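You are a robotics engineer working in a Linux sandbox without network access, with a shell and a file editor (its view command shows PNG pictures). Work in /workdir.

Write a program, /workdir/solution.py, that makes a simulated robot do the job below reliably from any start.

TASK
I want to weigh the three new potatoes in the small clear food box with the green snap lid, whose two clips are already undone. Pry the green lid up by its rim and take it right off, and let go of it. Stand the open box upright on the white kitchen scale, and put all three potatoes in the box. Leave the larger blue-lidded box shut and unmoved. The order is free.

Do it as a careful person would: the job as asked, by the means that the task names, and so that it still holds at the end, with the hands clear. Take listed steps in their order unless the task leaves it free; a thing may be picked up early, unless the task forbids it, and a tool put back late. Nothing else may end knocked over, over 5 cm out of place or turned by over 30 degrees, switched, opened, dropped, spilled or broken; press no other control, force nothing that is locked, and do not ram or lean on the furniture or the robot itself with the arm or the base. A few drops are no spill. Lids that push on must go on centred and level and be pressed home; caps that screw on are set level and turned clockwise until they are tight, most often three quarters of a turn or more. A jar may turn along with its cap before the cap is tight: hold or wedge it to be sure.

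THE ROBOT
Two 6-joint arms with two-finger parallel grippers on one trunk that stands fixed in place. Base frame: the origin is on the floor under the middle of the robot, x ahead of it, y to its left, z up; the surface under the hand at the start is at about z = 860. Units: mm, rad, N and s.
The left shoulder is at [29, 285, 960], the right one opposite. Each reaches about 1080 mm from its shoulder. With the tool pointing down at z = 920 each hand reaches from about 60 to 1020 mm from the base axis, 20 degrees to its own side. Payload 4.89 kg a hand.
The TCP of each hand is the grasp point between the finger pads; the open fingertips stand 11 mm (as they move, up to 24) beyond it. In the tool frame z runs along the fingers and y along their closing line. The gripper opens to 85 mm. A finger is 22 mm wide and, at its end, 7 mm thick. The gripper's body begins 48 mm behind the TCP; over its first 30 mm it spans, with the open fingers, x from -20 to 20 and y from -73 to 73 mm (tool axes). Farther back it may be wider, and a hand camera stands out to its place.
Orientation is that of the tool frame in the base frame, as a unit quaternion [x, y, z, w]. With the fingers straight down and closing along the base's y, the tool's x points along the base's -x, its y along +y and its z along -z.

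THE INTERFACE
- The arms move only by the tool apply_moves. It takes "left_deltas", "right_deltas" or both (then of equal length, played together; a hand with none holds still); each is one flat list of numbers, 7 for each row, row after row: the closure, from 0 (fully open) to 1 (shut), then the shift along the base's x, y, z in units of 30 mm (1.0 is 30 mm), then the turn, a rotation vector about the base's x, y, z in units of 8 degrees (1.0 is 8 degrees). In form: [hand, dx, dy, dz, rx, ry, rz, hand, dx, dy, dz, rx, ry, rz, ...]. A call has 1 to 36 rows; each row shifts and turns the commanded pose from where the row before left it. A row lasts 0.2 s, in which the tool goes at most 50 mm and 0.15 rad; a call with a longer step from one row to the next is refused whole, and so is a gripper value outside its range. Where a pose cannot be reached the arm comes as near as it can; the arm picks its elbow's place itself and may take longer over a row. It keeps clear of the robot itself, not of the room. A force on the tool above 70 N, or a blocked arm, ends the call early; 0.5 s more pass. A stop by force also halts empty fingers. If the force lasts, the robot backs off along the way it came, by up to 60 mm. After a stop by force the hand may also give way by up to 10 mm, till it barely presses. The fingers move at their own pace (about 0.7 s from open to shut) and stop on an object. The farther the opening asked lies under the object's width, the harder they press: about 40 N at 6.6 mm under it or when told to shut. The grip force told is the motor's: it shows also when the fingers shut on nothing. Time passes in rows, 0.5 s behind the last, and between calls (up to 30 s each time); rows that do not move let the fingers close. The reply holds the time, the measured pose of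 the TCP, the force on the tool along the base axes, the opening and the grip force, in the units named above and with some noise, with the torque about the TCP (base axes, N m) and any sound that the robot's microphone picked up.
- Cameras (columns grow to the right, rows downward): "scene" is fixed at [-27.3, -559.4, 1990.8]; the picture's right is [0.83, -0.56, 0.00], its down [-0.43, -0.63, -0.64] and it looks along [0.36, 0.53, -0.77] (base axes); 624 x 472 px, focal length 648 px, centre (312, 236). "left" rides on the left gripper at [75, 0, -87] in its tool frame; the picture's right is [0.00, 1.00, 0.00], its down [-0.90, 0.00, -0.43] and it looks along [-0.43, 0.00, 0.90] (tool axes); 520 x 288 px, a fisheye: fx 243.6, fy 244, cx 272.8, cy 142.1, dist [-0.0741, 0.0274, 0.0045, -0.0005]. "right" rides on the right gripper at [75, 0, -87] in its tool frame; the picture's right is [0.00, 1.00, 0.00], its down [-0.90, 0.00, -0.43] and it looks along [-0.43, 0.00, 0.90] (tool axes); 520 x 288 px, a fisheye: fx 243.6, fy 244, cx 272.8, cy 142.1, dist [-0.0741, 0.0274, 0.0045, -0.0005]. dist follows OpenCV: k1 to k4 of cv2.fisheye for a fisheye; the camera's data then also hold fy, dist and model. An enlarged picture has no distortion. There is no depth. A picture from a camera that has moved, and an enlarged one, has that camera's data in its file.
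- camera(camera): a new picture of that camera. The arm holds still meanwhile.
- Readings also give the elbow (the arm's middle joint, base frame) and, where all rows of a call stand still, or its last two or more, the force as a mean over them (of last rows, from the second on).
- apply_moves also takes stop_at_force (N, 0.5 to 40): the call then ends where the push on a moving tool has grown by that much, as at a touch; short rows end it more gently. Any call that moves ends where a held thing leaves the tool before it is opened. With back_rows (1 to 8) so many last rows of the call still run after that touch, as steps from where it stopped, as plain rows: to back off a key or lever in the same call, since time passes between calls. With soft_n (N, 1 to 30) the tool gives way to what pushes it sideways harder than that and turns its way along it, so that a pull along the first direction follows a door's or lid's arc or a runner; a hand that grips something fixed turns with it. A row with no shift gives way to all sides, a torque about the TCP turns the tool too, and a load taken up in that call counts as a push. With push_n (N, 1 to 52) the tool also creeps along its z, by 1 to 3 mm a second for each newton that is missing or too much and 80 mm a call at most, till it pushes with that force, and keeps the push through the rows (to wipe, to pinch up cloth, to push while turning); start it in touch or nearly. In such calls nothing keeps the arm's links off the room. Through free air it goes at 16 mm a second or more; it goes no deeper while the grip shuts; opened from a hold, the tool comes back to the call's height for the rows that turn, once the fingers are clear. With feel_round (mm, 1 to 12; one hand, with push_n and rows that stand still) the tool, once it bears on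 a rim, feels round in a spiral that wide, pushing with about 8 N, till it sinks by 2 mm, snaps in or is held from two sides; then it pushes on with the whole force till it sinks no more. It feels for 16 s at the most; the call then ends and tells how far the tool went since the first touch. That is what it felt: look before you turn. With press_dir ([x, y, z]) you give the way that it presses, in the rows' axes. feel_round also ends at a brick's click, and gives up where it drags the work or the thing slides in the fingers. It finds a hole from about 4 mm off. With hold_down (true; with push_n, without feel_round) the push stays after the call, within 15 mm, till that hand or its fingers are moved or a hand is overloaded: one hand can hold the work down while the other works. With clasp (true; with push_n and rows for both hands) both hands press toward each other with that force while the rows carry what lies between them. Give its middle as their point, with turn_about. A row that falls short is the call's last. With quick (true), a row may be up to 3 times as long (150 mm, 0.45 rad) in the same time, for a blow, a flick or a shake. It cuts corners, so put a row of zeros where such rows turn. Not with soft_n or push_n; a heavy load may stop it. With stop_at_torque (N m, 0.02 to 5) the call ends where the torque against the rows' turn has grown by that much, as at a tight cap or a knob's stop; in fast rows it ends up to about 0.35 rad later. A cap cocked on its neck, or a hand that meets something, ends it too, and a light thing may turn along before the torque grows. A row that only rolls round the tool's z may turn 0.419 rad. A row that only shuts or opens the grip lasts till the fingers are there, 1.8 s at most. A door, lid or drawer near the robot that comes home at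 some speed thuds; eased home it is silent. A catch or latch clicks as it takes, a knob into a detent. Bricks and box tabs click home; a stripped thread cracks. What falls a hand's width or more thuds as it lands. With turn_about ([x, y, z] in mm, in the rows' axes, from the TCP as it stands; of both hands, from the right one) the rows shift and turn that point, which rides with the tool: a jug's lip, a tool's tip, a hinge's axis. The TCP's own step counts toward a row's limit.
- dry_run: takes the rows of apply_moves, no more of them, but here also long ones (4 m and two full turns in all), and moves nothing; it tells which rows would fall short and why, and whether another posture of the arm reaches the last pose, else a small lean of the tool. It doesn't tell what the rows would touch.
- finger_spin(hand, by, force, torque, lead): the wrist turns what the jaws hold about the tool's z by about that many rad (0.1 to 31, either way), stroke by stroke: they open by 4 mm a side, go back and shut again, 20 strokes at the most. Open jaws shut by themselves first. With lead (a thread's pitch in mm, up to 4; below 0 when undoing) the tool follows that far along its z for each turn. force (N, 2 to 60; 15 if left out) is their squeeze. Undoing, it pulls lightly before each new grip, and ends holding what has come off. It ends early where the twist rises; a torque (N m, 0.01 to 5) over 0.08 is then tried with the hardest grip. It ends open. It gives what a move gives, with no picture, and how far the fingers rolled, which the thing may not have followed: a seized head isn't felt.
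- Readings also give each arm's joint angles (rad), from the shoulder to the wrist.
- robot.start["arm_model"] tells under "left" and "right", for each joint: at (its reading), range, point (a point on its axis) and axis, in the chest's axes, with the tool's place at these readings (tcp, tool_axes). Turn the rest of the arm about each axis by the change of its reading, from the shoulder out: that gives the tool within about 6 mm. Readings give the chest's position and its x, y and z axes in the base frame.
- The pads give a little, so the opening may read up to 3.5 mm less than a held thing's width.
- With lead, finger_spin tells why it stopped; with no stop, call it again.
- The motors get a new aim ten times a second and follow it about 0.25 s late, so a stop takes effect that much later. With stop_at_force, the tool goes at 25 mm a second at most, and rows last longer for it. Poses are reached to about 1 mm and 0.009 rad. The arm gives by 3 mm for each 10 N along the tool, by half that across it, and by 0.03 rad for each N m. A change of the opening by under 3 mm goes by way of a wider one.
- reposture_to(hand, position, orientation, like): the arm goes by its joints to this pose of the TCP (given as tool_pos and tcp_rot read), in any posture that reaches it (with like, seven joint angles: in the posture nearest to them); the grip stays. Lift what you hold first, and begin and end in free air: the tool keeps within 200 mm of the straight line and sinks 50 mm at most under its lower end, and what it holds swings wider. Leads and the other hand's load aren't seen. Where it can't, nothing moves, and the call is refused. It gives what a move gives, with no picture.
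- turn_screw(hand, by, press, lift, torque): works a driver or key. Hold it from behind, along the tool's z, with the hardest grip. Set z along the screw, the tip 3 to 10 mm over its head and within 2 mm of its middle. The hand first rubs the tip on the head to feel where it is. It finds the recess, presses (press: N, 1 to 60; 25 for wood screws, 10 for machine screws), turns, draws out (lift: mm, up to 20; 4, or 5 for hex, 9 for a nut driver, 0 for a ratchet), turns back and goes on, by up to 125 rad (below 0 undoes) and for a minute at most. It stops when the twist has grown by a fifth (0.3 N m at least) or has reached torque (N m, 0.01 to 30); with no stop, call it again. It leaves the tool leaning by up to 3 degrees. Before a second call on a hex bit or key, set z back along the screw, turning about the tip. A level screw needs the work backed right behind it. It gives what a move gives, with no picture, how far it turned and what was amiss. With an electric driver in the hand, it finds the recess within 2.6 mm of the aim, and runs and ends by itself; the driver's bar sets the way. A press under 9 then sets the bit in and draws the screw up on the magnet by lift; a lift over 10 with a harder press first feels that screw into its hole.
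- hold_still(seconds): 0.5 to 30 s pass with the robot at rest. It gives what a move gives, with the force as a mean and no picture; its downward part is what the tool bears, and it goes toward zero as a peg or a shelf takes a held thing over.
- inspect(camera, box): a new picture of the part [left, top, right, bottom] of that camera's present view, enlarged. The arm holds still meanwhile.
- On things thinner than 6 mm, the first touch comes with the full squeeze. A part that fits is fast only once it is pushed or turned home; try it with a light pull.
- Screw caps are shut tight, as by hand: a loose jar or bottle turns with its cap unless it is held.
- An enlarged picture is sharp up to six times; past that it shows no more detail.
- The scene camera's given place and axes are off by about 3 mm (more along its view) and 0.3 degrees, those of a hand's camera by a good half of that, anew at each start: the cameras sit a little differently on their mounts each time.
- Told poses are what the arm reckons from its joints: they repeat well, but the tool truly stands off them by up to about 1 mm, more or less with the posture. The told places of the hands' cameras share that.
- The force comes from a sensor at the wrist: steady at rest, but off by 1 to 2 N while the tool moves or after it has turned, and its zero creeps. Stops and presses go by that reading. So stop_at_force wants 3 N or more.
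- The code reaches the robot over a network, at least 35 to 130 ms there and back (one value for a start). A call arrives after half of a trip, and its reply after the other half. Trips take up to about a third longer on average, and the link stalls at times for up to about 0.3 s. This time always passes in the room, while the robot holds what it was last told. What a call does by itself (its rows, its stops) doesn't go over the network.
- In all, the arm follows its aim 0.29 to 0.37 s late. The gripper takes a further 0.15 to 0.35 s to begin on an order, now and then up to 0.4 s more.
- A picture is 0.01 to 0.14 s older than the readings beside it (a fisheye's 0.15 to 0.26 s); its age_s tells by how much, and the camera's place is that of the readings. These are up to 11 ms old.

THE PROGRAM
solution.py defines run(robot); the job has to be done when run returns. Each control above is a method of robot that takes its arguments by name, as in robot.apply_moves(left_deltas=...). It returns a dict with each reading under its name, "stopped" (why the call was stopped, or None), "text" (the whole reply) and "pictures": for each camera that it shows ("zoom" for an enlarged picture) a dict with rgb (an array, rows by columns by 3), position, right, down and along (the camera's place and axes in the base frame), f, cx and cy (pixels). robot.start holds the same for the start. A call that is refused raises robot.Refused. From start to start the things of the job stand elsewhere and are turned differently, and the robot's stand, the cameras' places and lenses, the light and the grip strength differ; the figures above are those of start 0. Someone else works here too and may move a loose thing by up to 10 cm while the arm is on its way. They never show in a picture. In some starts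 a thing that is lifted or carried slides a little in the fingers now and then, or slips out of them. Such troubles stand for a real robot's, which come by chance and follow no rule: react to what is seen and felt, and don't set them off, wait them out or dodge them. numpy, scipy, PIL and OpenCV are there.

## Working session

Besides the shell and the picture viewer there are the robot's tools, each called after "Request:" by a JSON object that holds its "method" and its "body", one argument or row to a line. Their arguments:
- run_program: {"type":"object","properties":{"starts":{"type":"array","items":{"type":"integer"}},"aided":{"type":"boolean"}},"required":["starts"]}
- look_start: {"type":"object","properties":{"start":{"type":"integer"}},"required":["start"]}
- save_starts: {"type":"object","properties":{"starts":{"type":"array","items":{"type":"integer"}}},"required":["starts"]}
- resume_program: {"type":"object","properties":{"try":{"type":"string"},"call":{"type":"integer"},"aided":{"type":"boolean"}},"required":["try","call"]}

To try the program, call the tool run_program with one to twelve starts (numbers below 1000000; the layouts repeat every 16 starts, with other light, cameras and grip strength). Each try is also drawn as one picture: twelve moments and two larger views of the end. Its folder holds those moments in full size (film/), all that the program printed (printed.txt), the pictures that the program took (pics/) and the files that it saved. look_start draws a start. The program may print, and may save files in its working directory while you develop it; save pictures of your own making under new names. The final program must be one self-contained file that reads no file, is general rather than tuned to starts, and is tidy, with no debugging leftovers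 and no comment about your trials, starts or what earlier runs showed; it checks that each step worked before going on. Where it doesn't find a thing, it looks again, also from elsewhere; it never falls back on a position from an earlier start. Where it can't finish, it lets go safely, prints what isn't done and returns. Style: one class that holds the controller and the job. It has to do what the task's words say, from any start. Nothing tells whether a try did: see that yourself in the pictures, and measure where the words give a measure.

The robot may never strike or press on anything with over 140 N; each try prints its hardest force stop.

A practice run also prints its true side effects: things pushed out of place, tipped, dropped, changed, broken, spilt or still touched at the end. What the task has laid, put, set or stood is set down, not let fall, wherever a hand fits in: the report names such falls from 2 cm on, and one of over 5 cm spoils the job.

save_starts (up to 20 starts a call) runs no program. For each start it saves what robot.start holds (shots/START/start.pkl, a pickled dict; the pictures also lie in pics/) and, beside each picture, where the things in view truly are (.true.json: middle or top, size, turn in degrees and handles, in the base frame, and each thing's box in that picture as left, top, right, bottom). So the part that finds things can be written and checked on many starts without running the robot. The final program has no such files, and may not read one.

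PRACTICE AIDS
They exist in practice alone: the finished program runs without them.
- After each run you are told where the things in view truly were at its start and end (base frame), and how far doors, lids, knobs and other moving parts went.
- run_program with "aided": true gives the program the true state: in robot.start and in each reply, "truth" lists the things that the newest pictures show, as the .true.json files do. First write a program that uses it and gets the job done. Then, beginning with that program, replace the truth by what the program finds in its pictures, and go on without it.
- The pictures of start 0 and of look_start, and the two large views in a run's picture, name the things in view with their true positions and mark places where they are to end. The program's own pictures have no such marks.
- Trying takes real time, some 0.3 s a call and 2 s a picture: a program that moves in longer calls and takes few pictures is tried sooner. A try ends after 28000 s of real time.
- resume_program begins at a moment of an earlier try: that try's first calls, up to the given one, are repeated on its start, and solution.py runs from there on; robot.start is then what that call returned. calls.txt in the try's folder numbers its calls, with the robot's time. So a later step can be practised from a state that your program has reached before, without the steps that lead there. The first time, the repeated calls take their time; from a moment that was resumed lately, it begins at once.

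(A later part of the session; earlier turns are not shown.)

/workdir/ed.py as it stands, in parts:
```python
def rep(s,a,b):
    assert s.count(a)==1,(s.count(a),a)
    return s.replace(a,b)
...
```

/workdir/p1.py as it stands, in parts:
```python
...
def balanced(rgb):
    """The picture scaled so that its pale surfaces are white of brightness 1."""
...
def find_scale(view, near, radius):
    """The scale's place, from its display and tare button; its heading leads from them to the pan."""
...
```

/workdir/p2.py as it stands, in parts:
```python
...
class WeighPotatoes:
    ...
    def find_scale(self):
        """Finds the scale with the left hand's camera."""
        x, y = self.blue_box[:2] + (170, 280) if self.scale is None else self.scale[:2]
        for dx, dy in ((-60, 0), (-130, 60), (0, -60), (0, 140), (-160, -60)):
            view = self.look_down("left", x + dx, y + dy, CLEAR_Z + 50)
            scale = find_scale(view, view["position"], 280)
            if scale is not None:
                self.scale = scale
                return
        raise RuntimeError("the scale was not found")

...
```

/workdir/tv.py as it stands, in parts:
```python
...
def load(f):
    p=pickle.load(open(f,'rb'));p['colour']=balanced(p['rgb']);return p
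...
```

```bash
cd /workdir; cat p1.py; cat dev.py; cat ed.py
```

```text
"""Opens the green-lidded food box, stands it on the kitchen scale and fills it with potatoes.

The right hand steadies the box while the left pries the lid off and lays it on the counter.
The left hand then carries the box and the potatoes. Things are found with the hand cameras.
Lengths are in mm. The place of a thing is (x, y, z of its underside, heading in rad).
"""
import cv2
import numpy as np
from scipy import ndimage
from scipy.optimize import minimize
from scipy.spatial.transform import Rotation

UP = np.array([0.0, 0.0, 1.0])
COUNTER_Z = 860.0
PAN_Z = COUNTER_Z + 18          # top of the scale
SEAT_Z = COUNTER_Z + 64         # hollow of the blue lid, in which the food box stands

# Outlines: half length, half width and corner radius.
LID = (85, 49, 30)
CLIPS = (110, 25, 2)
RIM = (81.5, 45.5, 28)
MOUTH = (76, 39.5, 22)
FOOT = (70.5, 34.5, 18)
BLUE_LID = (96, 80, 28)
SCALE = (110, 85, 20)
POTATO = (26, 20, 20)

LID_SEAT = 51                   # from the underside of the box to that of its lid
LID_HEIGHT = 17
LID_HOLLOW = 13                 # from the underside of the lid to the flat within its rim
BOX_HEIGHT = 61
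BOX_EDGES = ((59, (RIM, MOUTH)), (4, (FOOT,)))      # heights and outlines
PAN_OFFSET = 18                 # from the middle of the scale to that of its pan
LEVELS = (COUNTER_Z, COUNTER_Z + LID_HOLLOW, PAN_Z, SEAT_Z)     # on which a potato may lie
POTATO_MIDDLE = 17
POTATO_AREA = 1600
POTATO_COUNT = 3

# Joint angles near the wanted postures; in each the forearm stays above the hand.
HANGING = (0.3, -0.2, 0, 1.8, 1.5, 1.57, 0.3)
STEADYING = (0.9, -0.1, 0, 2.1, 0, -2.4, 0.3)
PRYING = (0.2, 0.3, 0, 1.9, 0.5, 0, -1.57)
LAYING = (0, 0.3, 0, 1.8, 0.5, 0.5, -1.57)

CLEAR_Z = COUNTER_Z + 240       # a hand at this height passes over everything on the counter
RIGHT_PARKED = np.array([400.0, -540.0, 1250.0])


# ---------------------------------------------------------------- geometry

def heading(angle):
    return np.array([np.cos(angle), np.sin(angle), 0.0])


def fold(angle, about=0.0):
    """The direction of the same line that lies within a quarter turn of `about`."""
    return (angle - about + np.pi / 2) % np.pi - np.pi / 2 + about


def turn(axis, degrees):
    return Rotation.from_rotvec(axis * np.radians(degrees)).as_matrix()


def axes(place):
    """The origin of a place, its lengthwise direction and the direction to its left."""
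    return np.array(place[:3], float), heading(place[3]), heading(place[3] + np.pi / 2)


def to_base(place, points):
    """Points given as (along, left) or (along, left, up) of a place, in the base frame."""
    origin, along, left = axes(place)
    points = np.asarray(points, float)
    return origin + points @ np.array([along, left, UP])[:points.shape[-1]]


def to_local(place, points):
    origin, along, left = axes(place)
    return (np.asarray(points)[..., :2] - origin[:2]) @ np.array([along[:2], left[:2]]).T


def apart(a, b):
    return float(np.hypot(a[0] - b[0], a[1] - b[1]))


def outside(shape, points):
    """Signed distance of local points from a rounded rectangle."""
    beyond = np.abs(points) - np.array(shape[:2]) + shape[2]
    return np.linalg.norm(np.maximum(beyond, 0), axis=-1) + np.minimum(beyond.max(-1), 0) - shape[2]


def outline(shape, grow=0.0):
    """Local points round a rounded rectangle that is grown by so much on every side."""
    a, b, radius = shape[0] - shape[2], shape[1] - shape[2], shape[2] + grow
    quarter = [(a + radius, b * t) for t in (0.25, 0.75)]
    quarter += [(a + radius * np.cos(t), b + radius * np.sin(t)) for t in np.linspace(0, np.pi / 2, 6)]
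    quarter += [(a * t, b + radius) for t in (0.9, 0.7, 0.5, 0.3, 0.1)]
    return np.vstack([np.array(quarter) * sign for sign in ((1, 1), (-1, 1), (-1, -1), (1, -1))])


def grid(half, step):
    """A square of local points, indexed by x and then y."""
    line = np.arange(-(half // step), half // step + 1) * float(step)
    return np.stack(np.meshgrid(line, line, indexing="ij"), -1)


def tool_frame(z, x):
    """The tool's axes with its fingers along z and its camera toward x."""
    x = x - z * (x @ z)
    x = x / np.linalg.norm(x)
    return np.stack([x, np.cross(z, x), z], 1)


def pointing_down(angle=0.0):
    """Fingers down and closing across that heading; the camera looks along it."""
    return tool_frame(-UP, -heading(angle))


# ---------------------------------------------------------------- seeing

def project(view, points):
    """Pixel places of base-frame points in a hand camera's fisheye picture."""
    ray = points - np.asarray(view["position"])
    x, y, z = (ray @ np.asarray(view[name]) for name in ("right", "down", "along"))
    radius = np.hypot(x, y) + 1e-9
    angle = np.minimum(np.arctan2(radius, z), 1.5)
    bent = angle * (1 + sum(k * angle ** (2 * i + 2) for i, k in enumerate(view["dist"]))) / radius
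    return np.stack([view["cx"] + view["f"] * bent * x, view["cy"] + view["fy"] * bent * y], -1) - 0.5


def balanced(rgb):
    """The picture scaled so that its pale surfaces are white of brightness 1."""
    rgb = cv2.GaussianBlur(np.asarray(rgb, np.float32), (0, 0), 0.6) + 1
    high, low = rgb.max(-1), rgb.min(-1)
    bright = high > 0.55 * np.percentile(high, 90)
    paleness = low / high
    return rgb / np.median(rgb[bright & (paleness >= np.percentile(paleness[bright], 35))], axis=0)


def sample(view, points):
    """The colours seen at an array of points; black where they are out of view."""
    pixels = project(view, points).astype(np.float32)
    return cv2.remap(view["colour"], pixels[..., 0], pixels[..., 1], cv2.INTER_LINEAR)


def plan(view, near, z, half, step):
    """A level square round a point as seen from straight above: its colours and its points."""
    points = to_base((near[0], near[1], z, 0), grid(half, step))
    return sample(view, points), points


def tinted(colour, hues, saturation):
    hsv = cv2.cvtColor(colour, cv2.COLOR_RGB2HSV)
    return (hsv[..., 0] > hues[0]) & (hsv[..., 0] < hues[1]) & (hsv[..., 1] > saturation) & (hsv[..., 2] > 0.13)


def is_green(colour):
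    return tinted(colour, (90, 160), 0.22)


def is_blue(colour):
    return tinted(colour, (205, 250), 0.25)


def is_potato(colour):
    """Ochre, together with the paler highlights next to it."""
    return tinted(colour, (22, 58), 0.27) & ndimage.binary_dilation(tinted(colour, (22, 52), 0.4), iterations=5)


def is_pale(colour):
    return (colour.min(-1) > 0.4) & (colour.min(-1) > 0.86 * colour.max(-1))


def best_match(image, points, pattern, reach, angles, method=cv2.TM_CCORR):
    """Slides and turns a pattern, a function of local points, over a plan: the best score and place."""
    window = grid(reach, points[1, 0, 0] - points[0, 0, 0])
    best = (-np.inf, None)
    for angle in angles:
        kernel = pattern(to_local((0, 0, 0, angle), window)).astype(np.float32)
        _, score, _, (j, i) = cv2.minMaxLoc(cv2.matchTemplate(image.astype(np.float32), kernel, method))
        if score > best[0]:
            best = (score, np.append(points[i + len(window) // 2, j + len(window) // 2], angle))
    return best


def search(around, radius, span, feature, pattern, reach, method=cv2.TM_CCORR):
    """Matches a pattern to a feature within so many mm and degrees of a place, coarsely and then finely."""
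    for step, half, turns in ((2, radius, np.arange(-span, span + 1, 3)), (1, 6, np.arange(-3, 3.1, 0.5))):
        points = to_base((*around[:3], 0), grid(half + reach, step))
        score, around = best_match(feature(points, step), points, pattern, reach, around[3] + np.radians(turns),
                                   method)
    return score, around


def fit_lid(view, guess):
    """Fits the green lid's silhouette, starting from a guess: its place and how well it agrees (0 to 1)."""
    rings = ((0, 0), (0, 12), (-4, LID_HEIGHT))
    body = np.vstack([np.insert(outline(LID, grow), 2, z, axis=1) for grow, z in rings])
    clips = [np.array([(end * x, y, z) for x, z in ((80, 9), (80, 13), (109, 12), (109, 17)) for y in (-25, 25)])
             for end in (-1, 1)]

    def silhouette(place):
        canvas = np.zeros(green.shape, np.uint8)
        for part in [body] + clips:
            pixels = (project(view, to_base(place, part)) * 2 + 0.5) * 16
            cv2.fillConvexPoly(canvas, cv2.convexHull(pixels.astype(np.int32)), 1, shift=4)
        return canvas

    def shifted(change):
        return guess + np.array([change[0], change[1], 0, change[2] / 80])

    green = is_green(cv2.resize(view["colour"], None, fx=2, fy=2)).astype(np.uint8)
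    green &= cv2.dilate(silhouette(guess), np.ones((61, 61), np.uint8))
    green = ndimage.binary_fill_holes(green).astype(np.uint8)
    simplex = np.vstack([np.zeros(3), 4 * np.eye(3)])
    fit = minimize(lambda change: np.count_nonzero(silhouette(shifted(change)) != green), np.zeros(3),
                   method="Nelder-Mead", options={"initial_simplex": simplex, "xatol": 0.1, "fatol": 5})
    place = shifted(fit.x)
    area = np.count_nonzero(silhouette(place))
    return place, 1 - fit.fun / area if area > 2000 else 0.0


def find_lid(view, near, levels, radius):
    """The green lid's likeliest place with its underside at one of the heights, and how well it agrees."""
    def feature(points, step):
        return is_green(sample(view, points))

    def pattern(local):
        distance = np.minimum(outside(LID, local), outside(CLIPS, local))
        return 2.0 * (distance < 0) - (distance < 12)

    fits = [(None, 0.0)]
    for z in levels:
        area, place = search((*near[:2], z + 12, 0), radius, 90, feature, pattern, 126)
        if area > 6000:
            fits.append(fit_lid(view, np.array([place[0], place[1], z, fold(place[3])])))
    return max(fits, key=lambda fit: fit[1])


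def find_blue_box(view, near, radius):
    """The place of the blue-lidded box, which the green lid may partly hide, or None."""
    def feature(points, step):
        colour = sample(view, points)
        return 1.0 * is_blue(colour) - is_pale(colour)

    def pattern(local):
        distance = outside(BLUE_LID, local)
        return np.where(np.abs(distance) < 14, -np.sign(distance), 0)

    score, place = search((*near[:2], SEAT_Z - 3, 0), radius, 90, feature, pattern, 132)
    place[2] = COUNTER_Z
    return place if score > 6000 else None


def find_scale(view, near, radius):
    """The scale's place, from its display and tare button; its heading leads from them to the pan."""
    def feature(points, step):
        grey = np.log(sample(view, points)[..., 0] + 0.1)
        return np.minimum(grey - cv2.morphologyEx(grey, cv2.MORPH_CLOSE, np.ones((36 // step + 1,) * 2)), 0)

    def pattern(local):
        display = outside((11.5, 29.5, 1), local - (0, 17)) < 0
        button = np.linalg.norm(local - (0, -38), axis=-1) < 9
        return -0.5 * display - 1.0 * button

    score, strip = search((*near[:2], PAN_Z, 0), radius, 180, feature, pattern, 52, cv2.TM_CCOEFF_NORMED)
    red, green, blue = np.median(sample(view, to_base(strip, outline((8, 26, 1))[None] + (0, 17)))[0], axis=0)
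    if score < 0.55 or green < 1.03 * max(red, blue):
        return None
    return np.append(to_base(strip, (86, 17, COUNTER_Z - PAN_Z)), strip[3])


def fine_edges(colour, step):
    """The directions of the edges on pale or blue ground, however faint, as complex numbers of twice the angle."""
    shade = cv2.GaussianBlur(np.log(colour + 0.1), (0, 0), 1 / step)
    layers = np.dstack([shade.mean(-1), 2.5 * (shade[..., 2] - shade[..., 0])])
    slopes = (np.gradient(layers, axis=0) + 1j * np.gradient(layers, axis=1)) / step
    ground = ndimage.binary_erosion(colour[..., 2] > np.maximum(0.86 * colour.max(-1), 0.33), iterations=4 // step)
    return ground * (slopes ** 2).sum(-1) / ((np.abs(slopes) ** 2).sum(-1) + 0.002 ** 2)


def match_box(view, around, radius, span):
    """The likeliest place of the open box near a place, and how clearly its rim and floor show (0 to 1)."""
    def feature(points, step):
        levels = [fine_edges(sample(view, points + UP * height), step) for height, _ in BOX_EDGES]
        edges = np.dstack([*np.real(levels), *np.imag(levels)])
        return edges - cv2.GaussianBlur(edges, (0, 0), 6 / step)

    def ring(distance):
        return (np.gradient(distance, axis=0) + 1j * np.gradient(distance, axis=1)) ** 2 * np.exp(-distance ** 2 / 2)

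    def pattern(local):
        levels = [sum(ring(outside(shape, local)) for shape in shapes) for _, shapes in BOX_EDGES]
        return np.dstack([*np.real(levels), *np.imag(levels)]) / np.abs(levels).sum()

    score, place = search(around, radius, span, feature, pattern, 92)
    place[3] = fold(place[3])
    return place, score


def split(points, count):
    """Divides the points of a blob among so many things that touch one another."""
    middle = points.mean(0)
    lengthwise = (points - middle) @ np.linalg.eigh(np.cov(points.T))[1][:, 1]
    parts = np.array_split(points[np.argsort(lengthwise)], count)
    for _ in range(8):
        owner = np.argmin([np.linalg.norm(points - part.mean(0), axis=1) for part in parts], axis=0)
        parts = [points[owner == k] for k in np.unique(owner)]
    return parts


def find_potatoes(view, near, z, radius):
    """The places of the potatoes that lie on the level z within a square round a point."""
    step = 1.5
    colour, points = plan(view, near, z + POTATO_MIDDLE, radius, step)
    skin = ndimage.binary_fill_holes(is_potato(colour)).astype(np.uint8)
    skin = cv2.morphologyEx(skin, cv2.MORPH_OPEN, cv2.getStructuringElement(cv2.MORPH_ELLIPSE, (15, 15)))
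    ground = is_pale(colour) | is_blue(colour) | is_green(colour)
    count, labels = cv2.connectedComponents(skin)
    found = []
    for label in range(1, count):
        blob = labels == label
        ray = points[blob].mean(0) - view["position"]
        slant = np.hypot(1, 0.75 * np.hypot(ray[0], ray[1]) / ray[2])
        size = blob.sum() * step ** 2 / slant / POTATO_AREA
        if not 0.6 < size < POTATO_COUNT + 0.5:
            continue
        gap = cv2.distanceTransform((~blob).astype(np.uint8), cv2.DIST_L2, 3) * step
        depth = cv2.distanceTransform(blob.astype(np.uint8), cv2.DIST_L2, 3).max() * step
        if ground[(gap > 7) & (gap < 15)].mean() < 0.45 or depth > 30:
            continue
        for part in split(points[blob][:, :2], round(size)):
            long_axis = np.linalg.eigh(np.cov(part.T))[1][:, 1]
            found.append(np.array([*part.mean(0), z, fold(np.arctan2(long_axis[1], long_axis[0]))]))
    return found


class Dev(WeighPotatoes):
    def line(self, hand, what):
        import sys
        r = self.reading; f = sys._getframe(2); names = []
        while f and len(names) < 2:
            if f.f_code.co_name not in ('shift', 'travel', 'grip', 'rise', 'let_go', 'look_down'): names.append(f.f_code.co_name)
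            f = f.f_back
        q = lambda v: ','.join(f'{x:.0f}' if abs(x) > 30 else f'{x:.1f}' for x in v)
        print(f"{r['clock']:.0f} {names[0]} {what} {hand[0]} {q(r[hand+'_tool_pos'])} F {q(r[hand+'_ft_force'])} w {r[hand+'_grip_width']}", ('RF ' + q(r['right_ft_force'])) if self.width['right'] == 0 else '', r.get('heard', ''), (r['stopped'] or '')[24:70], [l for l in r['text'].split('\n') if 'leant' in l] or '', file=self.logf, flush=True)
    def move(self, hand, *a, **k):
        try: return super().move(hand, *a, **k)
        finally: self.line(hand, 'mv')
    def reposture(self, hand, *a, **k):
        try: return super().reposture(hand, *a, **k)
        finally: self.line(hand, 'repo')
    def look(self, hand):
        import pickle, sys
        v = super().look(hand); self.n = getattr(self, 'n', -1) + 1
        f = sys._getframe(1); name = f.f_code.co_name if f.f_code.co_name != 'look_down' else f.f_back.f_code.co_name
        pickle.dump({k: x for k, x in v.items() if k != 'colour'}, open(f'd{self.n:02d}_{name}.pkl', 'wb'))
        print('  look', self.n, name, file=self.logf); return v


def run(robot):
    import builtins
    Dev.logf = open('log.txt', 'w'); np.set_printoptions(precision=2, suppress=True)
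    def short(x):
        if isinstance(x, (tuple, list)): return '(' + ' '.join(short(y) for y in x) + ')'
        if isinstance(x, np.ndarray) and x.shape == (4,): return f'[{x[0]:.0f},{x[1]:.0f},{x[2]:.0f},{np.degrees(x[3]):.0f}]'
        return f'{x:.2f}' if isinstance(x, (float, np.floating)) else str(x)
    def wrap(fn):
        def w(*a, **k):
            r = fn(*a, **k); print('    ', fn.__name__, short(r), file=Dev.logf, flush=True); return r
        return w
    g = WeighPotatoes.run.__globals__
    for n in ('fit_lid', 'find_blue_box', 'find_scale', 'match_box'): g[n] = wrap(g[n])
    for n in ('potatoes_in', 'choose_lid_spot', 'potato_grip'): setattr(Dev, n, wrap(getattr(Dev, n)))
    def pr(*a, **k):
        builtins.print(*a, **k)
        if 'file' not in k: builtins.print('>>>', *a, file=Dev.logf, flush=True)
    g['print'] = pr
    job = Dev(robot)
    if 'experiment' in g: g['experiment'](job)
    else: job.run()
def rep(s,a,b):
    assert s.count(a)==1,(s.count(a),a)
    return s.replace(a,b)
def between(s,a,b,new):
    i=s.index(a);j=s.index(b,i);return s[:i]+new+s[j:]
```

```bash
cd /workdir; sed -n 280,335p p2.py; ls runs | tail -8; ls runs/*042* | head -40
```

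```text
    def pinch_rim(self, pitch, gap):
        """Slides the left fingers over the rim until the right hand feels them on the wall, backs off and shuts."""
        self.move("left", self.pinch_pose(self.lid, 10, out=3), step=6)
        at_rest, left = self.force("right"), axes(self.lid)[2]
        for depth in np.arange(3, 17, 1.5):
            self.move("left", self.pinch_pose(self.lid, 10, out=-depth), step=3)
            push = (at_rest - self.force("right")) @ left
            if push > 2.2:
                break
        else:
            raise RuntimeError("the left fingers did not feel the box")
        wall = depth - push / 1.15      # the held box gives way by about 1 mm for each newton
        self.lid[:3] += left * (gap - wall)
        self.move("left", self.pinch_pose(self.lid, pitch), step=4)
        self.grip("left", 0)

    def pry(self, pitch):
        """Lifts the rim till the lid pops and tips the far side up off the box; tells whether the lid is free."""
        if self.holds("left", 14, 21):
            heard = str(self.reading.get("heard"))
            for up in (4.5, 6, 7.5):
                self.move("left", self.pinch_pose(self.lid, pitch + up * 0.65, up=up), step=1.5)
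                if "pop" in heard + str(self.reading.get("heard")):
                    break
            self.move("left", self.pinch_pose(self.lid, pitch, up=2.5), step=3)
            for tipped in (-9.5, -12):
                self.move("left", self.pinch_pose(self.lid, tipped, up=2), step=3, swing=0.06)
                at_rest = self.force("right")
                self.move("left", self.pinch_pose(self.lid, tipped, out=7, up=3), step=3)
                if (self.force("right") - at_rest) @ axes(self.lid)[2] < 4.5 and self.holds("left", 14, 21):
                    return True
                self.move("left", self.pinch_pose(self.lid, tipped, up=2), step=3)
            self.move("left", self.pinch_pose(self.lid, 3, up=1), step=3, swing=0.06)
        self.grip("left", 32)
        return False

    def swing_left_round(self):
        """Takes the level left hand through its straight wrist, to where it can go on in straight lines."""
        position = self.aim["left"][0]
        frame = self.pinch_pose((0, 0, 0, np.radians(-30)), 0)[1]
        self.reposture("left", [(position + by, frame) for by in ((10, 100, 0), (10, 100, 50), (40, 50, 80))], LAYING)

    def free_ground(self, view):
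        """A function that tells how far points lie from anything but bare counter."""
        step = 4
        colour, points = plan(view, view["position"], COUNTER_Z, 440, step)
        free = ndimage.binary_closing(is_pale(colour), iterations=2)
        things = [(self.scale, SCALE), (self.blue_box, BLUE_LID)] + [(place, POTATO) for place in self.loose]
        for place, shape in things:
            free &= outside(shape, to_local(place, points)) > 0
        free &= to_local(self.box, points)[..., 1] > 70
        free &= np.linalg.norm((points - self.shoulder("left"))[..., :2], axis=-1) > 215
        room = (ndimage.distance_transform_edt(free) - ndimage.distance_transform_edt(~free)) * step
        return lambda at: ndimage.map_coordinates(room, np.moveaxis((at - points[0, 0])[..., :2] / step, -1, 0),
                                                  order=1)
039_start45
039_start46
039_start47
040_start45
042_start44
042_start45
042_start46
042_start47
runs/042_start44:
calls.txt
d00_find_closed_box.pkl
d01_centre_on_lid.pkl
d02_find_scale.pkl
d03_look_at_counter.pkl
d04_sight_lid.pkl
d05_sight_lid.pkl
d06_sight_lid.pkl
d07_centre_on_lid.pkl
d08_centre_on_lid.pkl
d09_centre_on_lid.pkl
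d10_find_scale.pkl
d11_find_open_box.pkl
d12_carry_box.pkl
d13_carry_box.pkl
d14_find_scale.pkl
d15_find_open_box.pkl
d16_find_open_box.pkl
d17_find_open_box.pkl
d18_find_open_box.pkl
d19_find_open_box.pkl
d20_find_open_box.pkl
d21_find_open_box.pkl
d22_carry_box.pkl
d23_carry_box.pkl
d24_find_scale.pkl
d25_find_open_box.pkl
d26_sight_potato.pkl
d27_sight_potato.pkl
d28_sight_potato.pkl
d29_find_scale.pkl
d30_find_open_box.pkl
d31_sight_potato.pkl
d32_sight_potato.pkl
d33_sight_potato.pkl
d34_find_open_box.pkl
d35_find_scale.pkl
d36_find_open_box.pkl
d37_sight_potato.pkl
```

```bash
cd /workdir; grep -n -A200 'carry_box' runs/042_start47/log.txt | cut -c1-150 | head -120; cat runs/042_start47/printed.txt; cat xf.py
```

```text
71:94 carry_box mv l 402,-106,1025 F 0.1,-0.3,0.6 w 34.8    
72:  look 11 carry_box
73-     match_box ([400,-149,924,-1] 0.23)
74:98 carry_box mv l 401,-106,980 F -0.9,0.0,-0.2 w 34.8    
75-99 take_up mv l 401,-106,980 F -0.3,-0.4,-0.3 w 7.3    
76:101 carry_box mv l 401,-106,1029 F 0.0,-0.2,-1.8 w 7.3    
77:103 carry_box mv l 494,16.0,1029 F -0.4,-0.1,-2.1 w 7.3    
78:  look 12 carry_box
79-     find_scale [570,97,860,-0]
80:107 carry_box mv l 534,69,1029 F -0.5,0.0,-0.9 w 0.0    
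81->>> Setback: fault: box left the tool
82-109 clear_hands mv l 534,69,1029 F -0.8,-0.5,-0.6 w 20.0    
83-110 clear_hands mv l 534,69,1100 F -0.4,0.1,-1.5 w 20.0    
84-112 park_right mv r 399,-540,1250 F -0.6,-5.3,-5.7 w 85.1    
85-113 find_scale mv l 510,96,1150 F -0.2,-0.3,-0.6 w 20.0    
86-  look 13 find_scale
87-     find_scale None
88-115 find_scale mv l 439,156,1150 F -0.3,-0.4,-0.3 w 20.0    
89-  look 14 find_scale
90-     find_scale None
91-118 find_scale mv l 570,36,1150 F -0.7,-0.2,-0.8 w 20.0    
92-  look 15 find_scale
93-     find_scale None
94-120 find_scale mv l 570,236,1150 F -0.9,0.5,-0.3 w 20.0    
95-  look 16 find_scale
96-     find_scale None
97-123 find_scale mv l 409,35,1150 F -0.7,0.4,0.1 w 20.0    
98-  look 17 find_scale
99-     find_scale [393,-67,860,-93]
100-127 find_open_box mv l 401,-200,1094 F -4.9,1.5,-1.4 w 20.0    
101-  look 18 find_open_box
102-     match_box ([405,-143,924,-2] 0.10)
103-     match_box ([346,-150,860,-87] 0.12)
104-     match_box ([352,-144,878,-89] 0.14)
105-131 find_open_box mv l 450,-200,1124 F -4.9,1.1,-2.2 w 20.0    
106-  look 19 find_open_box
107-     match_box ([442,-178,924,86] 0.11)
108-     match_box ([289,-163,860,-90] 0.11)
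109-     match_box ([393,-179,878,-1] 0.11)
110-134 find_open_box mv l 360,-189,1154 F -3.5,1.1,-2.0 w 20.0    
111-  look 20 find_open_box
112-     match_box ([400,-125,924,2] 0.11)
113-     match_box ([460,-151,860,86] 0.13)
114-     match_box ([393,-180,878,0] 0.13)
115-138 find_open_box mv l 396,-168,1094 F -4.4,1.1,-2.2 w 20.0    
116-  look 21 find_open_box
117-     match_box ([404,-152,924,-0] 0.12)
118-     match_box ([351,-151,860,-88] 0.14)
119-     match_box ([353,-138,878,-88] 0.11)
120-142 find_open_box mv l 446,-168,1124 F -4.8,1.0,-2.6 w 20.0    
121-  look 22 find_open_box
122-     match_box ([405,-157,924,-0] 0.12)
123-     match_box ([450,-151,860,-90] 0.13)
124-     match_box ([411,-177,878,-0] 0.13)
125-145 find_open_box mv l 357,-158,1154 F -4.4,0.9,-2.5 w 20.0    
126-  look 23 find_open_box
127-     match_box ([395,-158,924,-0] 0.12)
128-     match_box ([394,-188,860,1] 0.12)
129-     match_box ([393,-180,878,1] 0.11)
130-149 find_open_box mv l 392,-136,1094 F -5.1,1.0,-2.0 w 20.0    
131-  look 24 find_open_box
132-     match_box ([403,-109,924,0] 0.12)
133-     match_box ([459,-147,860,88] 0.12)
134-     match_box ([389,-115,878,-1] 0.10)
135-152 find_open_box mv l 442,-136,1124 F -5.1,1.2,-2.1 w 20.0    
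136-  look 25 find_open_box
137-     match_box ([406,-150,924,0] 0.14)
138-     match_box ([450,-151,860,-88] 0.15)
139-     match_box ([412,-115,878,0] 0.13)
140-156 find_open_box mv l 353,-125,1154 F -4.8,0.8,-2.0 w 20.0    
141-  look 26 find_open_box
142-     match_box ([392,-148,924,3] 0.12)
143-     match_box ([411,-115,860,0] 0.13)
144-     match_box ([391,-178,878,-1] 0.12)
145-160 find_open_box mv l 401,-200,1094 F -4.9,0.7,-1.8 w 20.0    
146-  look 27 find_open_box
147-     match_box ([406,-144,924,-2] 0.09)
148-     match_box ([351,-151,860,88] 0.13)
149-     match_box ([352,-144,878,90] 0.13)
150-163 find_open_box mv l 450,-199,1124 F -4.5,0.7,-1.7 w 20.0    
151-  look 28 find_open_box
152-     match_box ([340,-165,924,-90] 0.10)
153-     match_box ([347,-146,860,-90] 0.10)
154-     match_box ([395,-176,878,3] 0.10)
155-167 find_open_box mv l 361,-189,1154 F -4.2,1.4,-1.6 w 20.0    
156-  look 29 find_open_box
157-     match_box ([401,-125,924,1] 0.13)
158-     match_box ([458,-151,860,86] 0.13)
159-     match_box ([397,-181,878,-1] 0.13)
160->>> Setback: the open box was not found standing upright
161-170 park_right mv r 399,-540,1250 F -0.8,-5.6,-5.6 w 85.1    
162-174 find_scale mv l 333,-67,1150 F -0.1,-0.8,-0.3 w 20.0    
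163-  look 30 find_scale
164-     find_scale None
165-176 find_scale mv l 263,-7.1,1150 F -0.7,-0.8,-0.3 w 20.0    
166-  look 31 find_scale
167-     find_scale [387,20,860,78]
168-180 find_open_box mv l 402,-200,1093 F -4.5,1.2,-1.7 w 20.0    
169-  look 32 find_open_box
170-     match_box ([283,-167,924,90] 0.10)
171-     match_box ([347,-149,860,90] 0.13)
172-     match_box ([352,-141,878,-88] 0.12)
173-184 find_open_box mv l 452,-200,1124 F -4.4,1.0,-1.8 w 20.0    
174-  look 33 find_open_box
175-     match_box ([406,-163,924,-3] 0.10)
176-     match_box ([410,-135,860,2] 0.12)
177-     match_box ([392,-176,878,-0] 0.10)
178-188 find_open_box mv l 361,-189,1154 F -4.3,1.1,-2.4 w 20.0    
179-  look 34 find_open_box
180-     match_box ([400,-163,924,0] 0.12)
181-     match_box ([432,-151,860,90] 0.13)
182-     match_box ([392,-179,878,-1] 0.14)
183-191 find_open_box mv l 396,-106,1094 F -4.6,0.9,-2.1 w 20.0    
184-  look 35 find_open_box
185-     match_box ([403,-105,924,4] 0.14)
186-     match_box ([460,-148,860,-85] 0.12)
187-     match_box ([417,-113,878,0] 0.10)
188-195 find_open_box mv l 446,-106,1123 F -4.8,1.2,-1.6 w 20.0    
189-  look 36 find_open_box
190-     match_box ([439,-157,924,87] 0.11)
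faults {'lid': 130, 'box': 260, 'potato': 240}
Setback: fault: lid left the tool
Setback: fault: box left the tool
Setback: the open box was not found standing upright
Setback: the open box was not found standing upright
Setback: the open box was not found standing upright
Setback: the open box was not found standing upright
Setback: the scale was not found
Setback: the open box was not found standing upright
Not done: standing the box on the scale; putting all three potatoes in the box
STARTS=[[431.5, 197.2, 1252.7], [380.6, 72.9, 1256.9], [456.5, 127.4, 1204.0], [503.1, 247.1, 1224.2]]
def experiment(job):
    import pickle
    real=job.robot;n=int(np.argmin(np.linalg.norm(np.array(STARTS)-real.start['left_tool_pos'],axis=1)))
    plan=dict(zip(('lid','box','potato'),PLANS[n%len(PLANS)]));print('faults',plan)
    class R:
        gone=0
        def __getattr__(s,k): return getattr(real,k)
        def apply_moves(s,**k):
            w=job.reading['left_grip_width']
            if 'left_deltas' not in k: return real.apply_moves(**k)
            rows=np.reshape(k['left_deltas'],(-1,7))
            if rows[0,0]<1 or job.reading['left_grip_force']<10: s.gone=0;return real.apply_moves(**k)
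            kind='lid' if job.is_flat('left') else 'box' if 3<w<10 else 'potato' if w>30 else None
            c=s.gone+np.cumsum(np.linalg.norm(rows[:,1:4],axis=1)*30);s.gone=c[-1]
            if not plan.get(kind) or c[-1]<plan[kind]: return real.apply_moves(**k)
            i=int(np.argmax(c>=plan.pop(kind)))
            real.apply_moves(left_deltas=rows[:i+1].ravel().tolist())
            real.apply_moves(left_deltas=[1-(w+(14 if kind!='potato' else 8))/85,0,0,0,0,0,0])
            r=dict(real.apply_moves(left_deltas=[1,0,0,0,0,0,0]));r['stopped']='fault: '+kind+' left the tool'
            pickle.dump(real.inspect(camera='scene',box=[60,150,460,420])['pictures']['zoom'],open(f'x_{kind}.pkl','wb'))
            return r
    job.robot=R();job.run()
```

```bash
cd /workdir; cat > t8.py <<'E'
import glob,pickle,sys,numpy as np
src=open('p1.py').read().replace("    if score < 0.55 or green","    globals()['LAST']=(score,green/max(red,blue),green,strip)\n    if score < 0.55 or green")
exec(src)
from multiprocessing import Pool
def f(p):
    v=pickle.load(open(p,'rb'));v['colour']=balanced(v['rgb'])
    r=find_scale(v,v['position'],280);return p,r is not None,LAST
fs=sorted(glob.glob('runs/03[5-8]*/d0[0-9]_find_scale.pkl'))+sorted(glob.glob('runs/042_start47/d*_find_scale.pkl'))
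with Pool(8) as P:
    for p,ok,l in P.map(f,fs): print(p[5:22],ok,'%.2f %.2f %.2f'%l[:3],np.round(l[3][:2]),round(np.degrees(l[3][3])))
E
OMP_NUM_THREADS=1 python3 t8.py
```

```text
038_start34/d02_f True 0.83 1.08 0.77 [532.  27.] 0
038_start34/d09_f True 0.83 1.08 0.83 [532.  27.] 0
038_start40/d02_f True 0.80 1.06 0.82 [487. 127.] 0
038_start40/d09_f True 0.82 1.06 0.85 [487. 127.] 0
038_start41/d02_f True 0.79 1.08 0.82 [584.  27.] 0
038_start41/d09_f True 0.82 1.07 0.83 [584.  28.] 0
038_start42/d02_f True 0.86 1.07 0.83 [586.  77.] 0
038_start42/d09_f True 0.85 1.06 0.87 [585.  76.] 0
038_start43/d02_f True 0.81 1.08 0.86 [481.  78.] 0
038_start43/d09_f True 0.83 1.07 0.86 [481.  78.] 0
038_start49/d02_f True 0.82 1.09 0.84 [485.  25.] 0
038_start49/d09_f True 0.82 1.08 0.85 [485.  25.] 0
042_start47/d02_f True 0.83 1.09 0.80 [483.  80.] 0
042_start47/d09_f True 0.77 1.08 0.82 [483.  80.] 0
042_start47/d13_f False 0.68 0.95 0.38 [691. -79.] -86
042_start47/d14_f False 0.62 0.98 1.16 [564.   9.] -88
042_start47/d15_f False 0.71 1.00 0.96 [523. 104.] -89
042_start47/d16_f False 0.65 1.00 0.87 [686. 101.] -3
042_start47/d17_f True 0.59 1.61 0.50 [380.  19.] -93
042_start47/d30_f False 0.70 1.02 0.83 [517. 114.] -89
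042_start47/d31_f True 0.61 1.42 0.40 [385. -68.] 78
042_start47/d44_f False 0.63 0.61 0.44 [ 420. -242.] -90
042_start47/d45_f False 0.71 0.92 0.29 [180.  49.] -180
042_start47/d46_f False 0.71 1.02 0.83 [534. 112.] -84
042_start47/d47_f True 0.64 1.67 0.40 [381. -50.] -88
042_start47/d60_f True 0.68 1.55 0.38 [391. -47.] -87
042_start47/d73_f False 0.58 0.93 0.96 [ 198. -380.] -17
042_start47/d74_f False 0.65 0.93 0.26 [188. -76.] 3
042_start47/d75_f False 0.73 0.99 0.51 [576.   0.] -92
042_start47/d76_f False 0.49 0.63 0.41 [ 324. -162.] -177
042_start47/d77_f False 0.67 1.00 0.28 [ 447. -272.] -110
042_start47/d78_f True 0.69 1.54 0.40 [393. -48.] -87
```

```bash
cd /workdir; cp p1.py p1_v4.py; cp p2.py p2_v4.py; cat > e14.py <<'E'
from ed import *
s=open('p1.py').read()
s=rep(s,"if score < 0.55 or green < 1.03 * max(red, blue):","if score < 0.55 or not 1.03 < green / max(red, blue) < 1.2:      # the display is faintly green")
open('p1.py','w').write(s)
s=open('p2.py').read()
s=rep(s,'''"""Finds the scale with the left hand's camera."""''','''"""Finds the scale. While something covers its display, it is taken to be where it was last seen."""''')
s=rep(s,'''        raise RuntimeError("the scale was not found")''','''        if self.scale is None:
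            raise RuntimeError("the scale was not found")''')
open('p2.py','w').write(s)
E
python3 e14.py; cat p1.py p2.py dev.py > solution.py; python3 -c "import ast;ast.parse(open('solution.py').read())"
```

```text
(no output)
```

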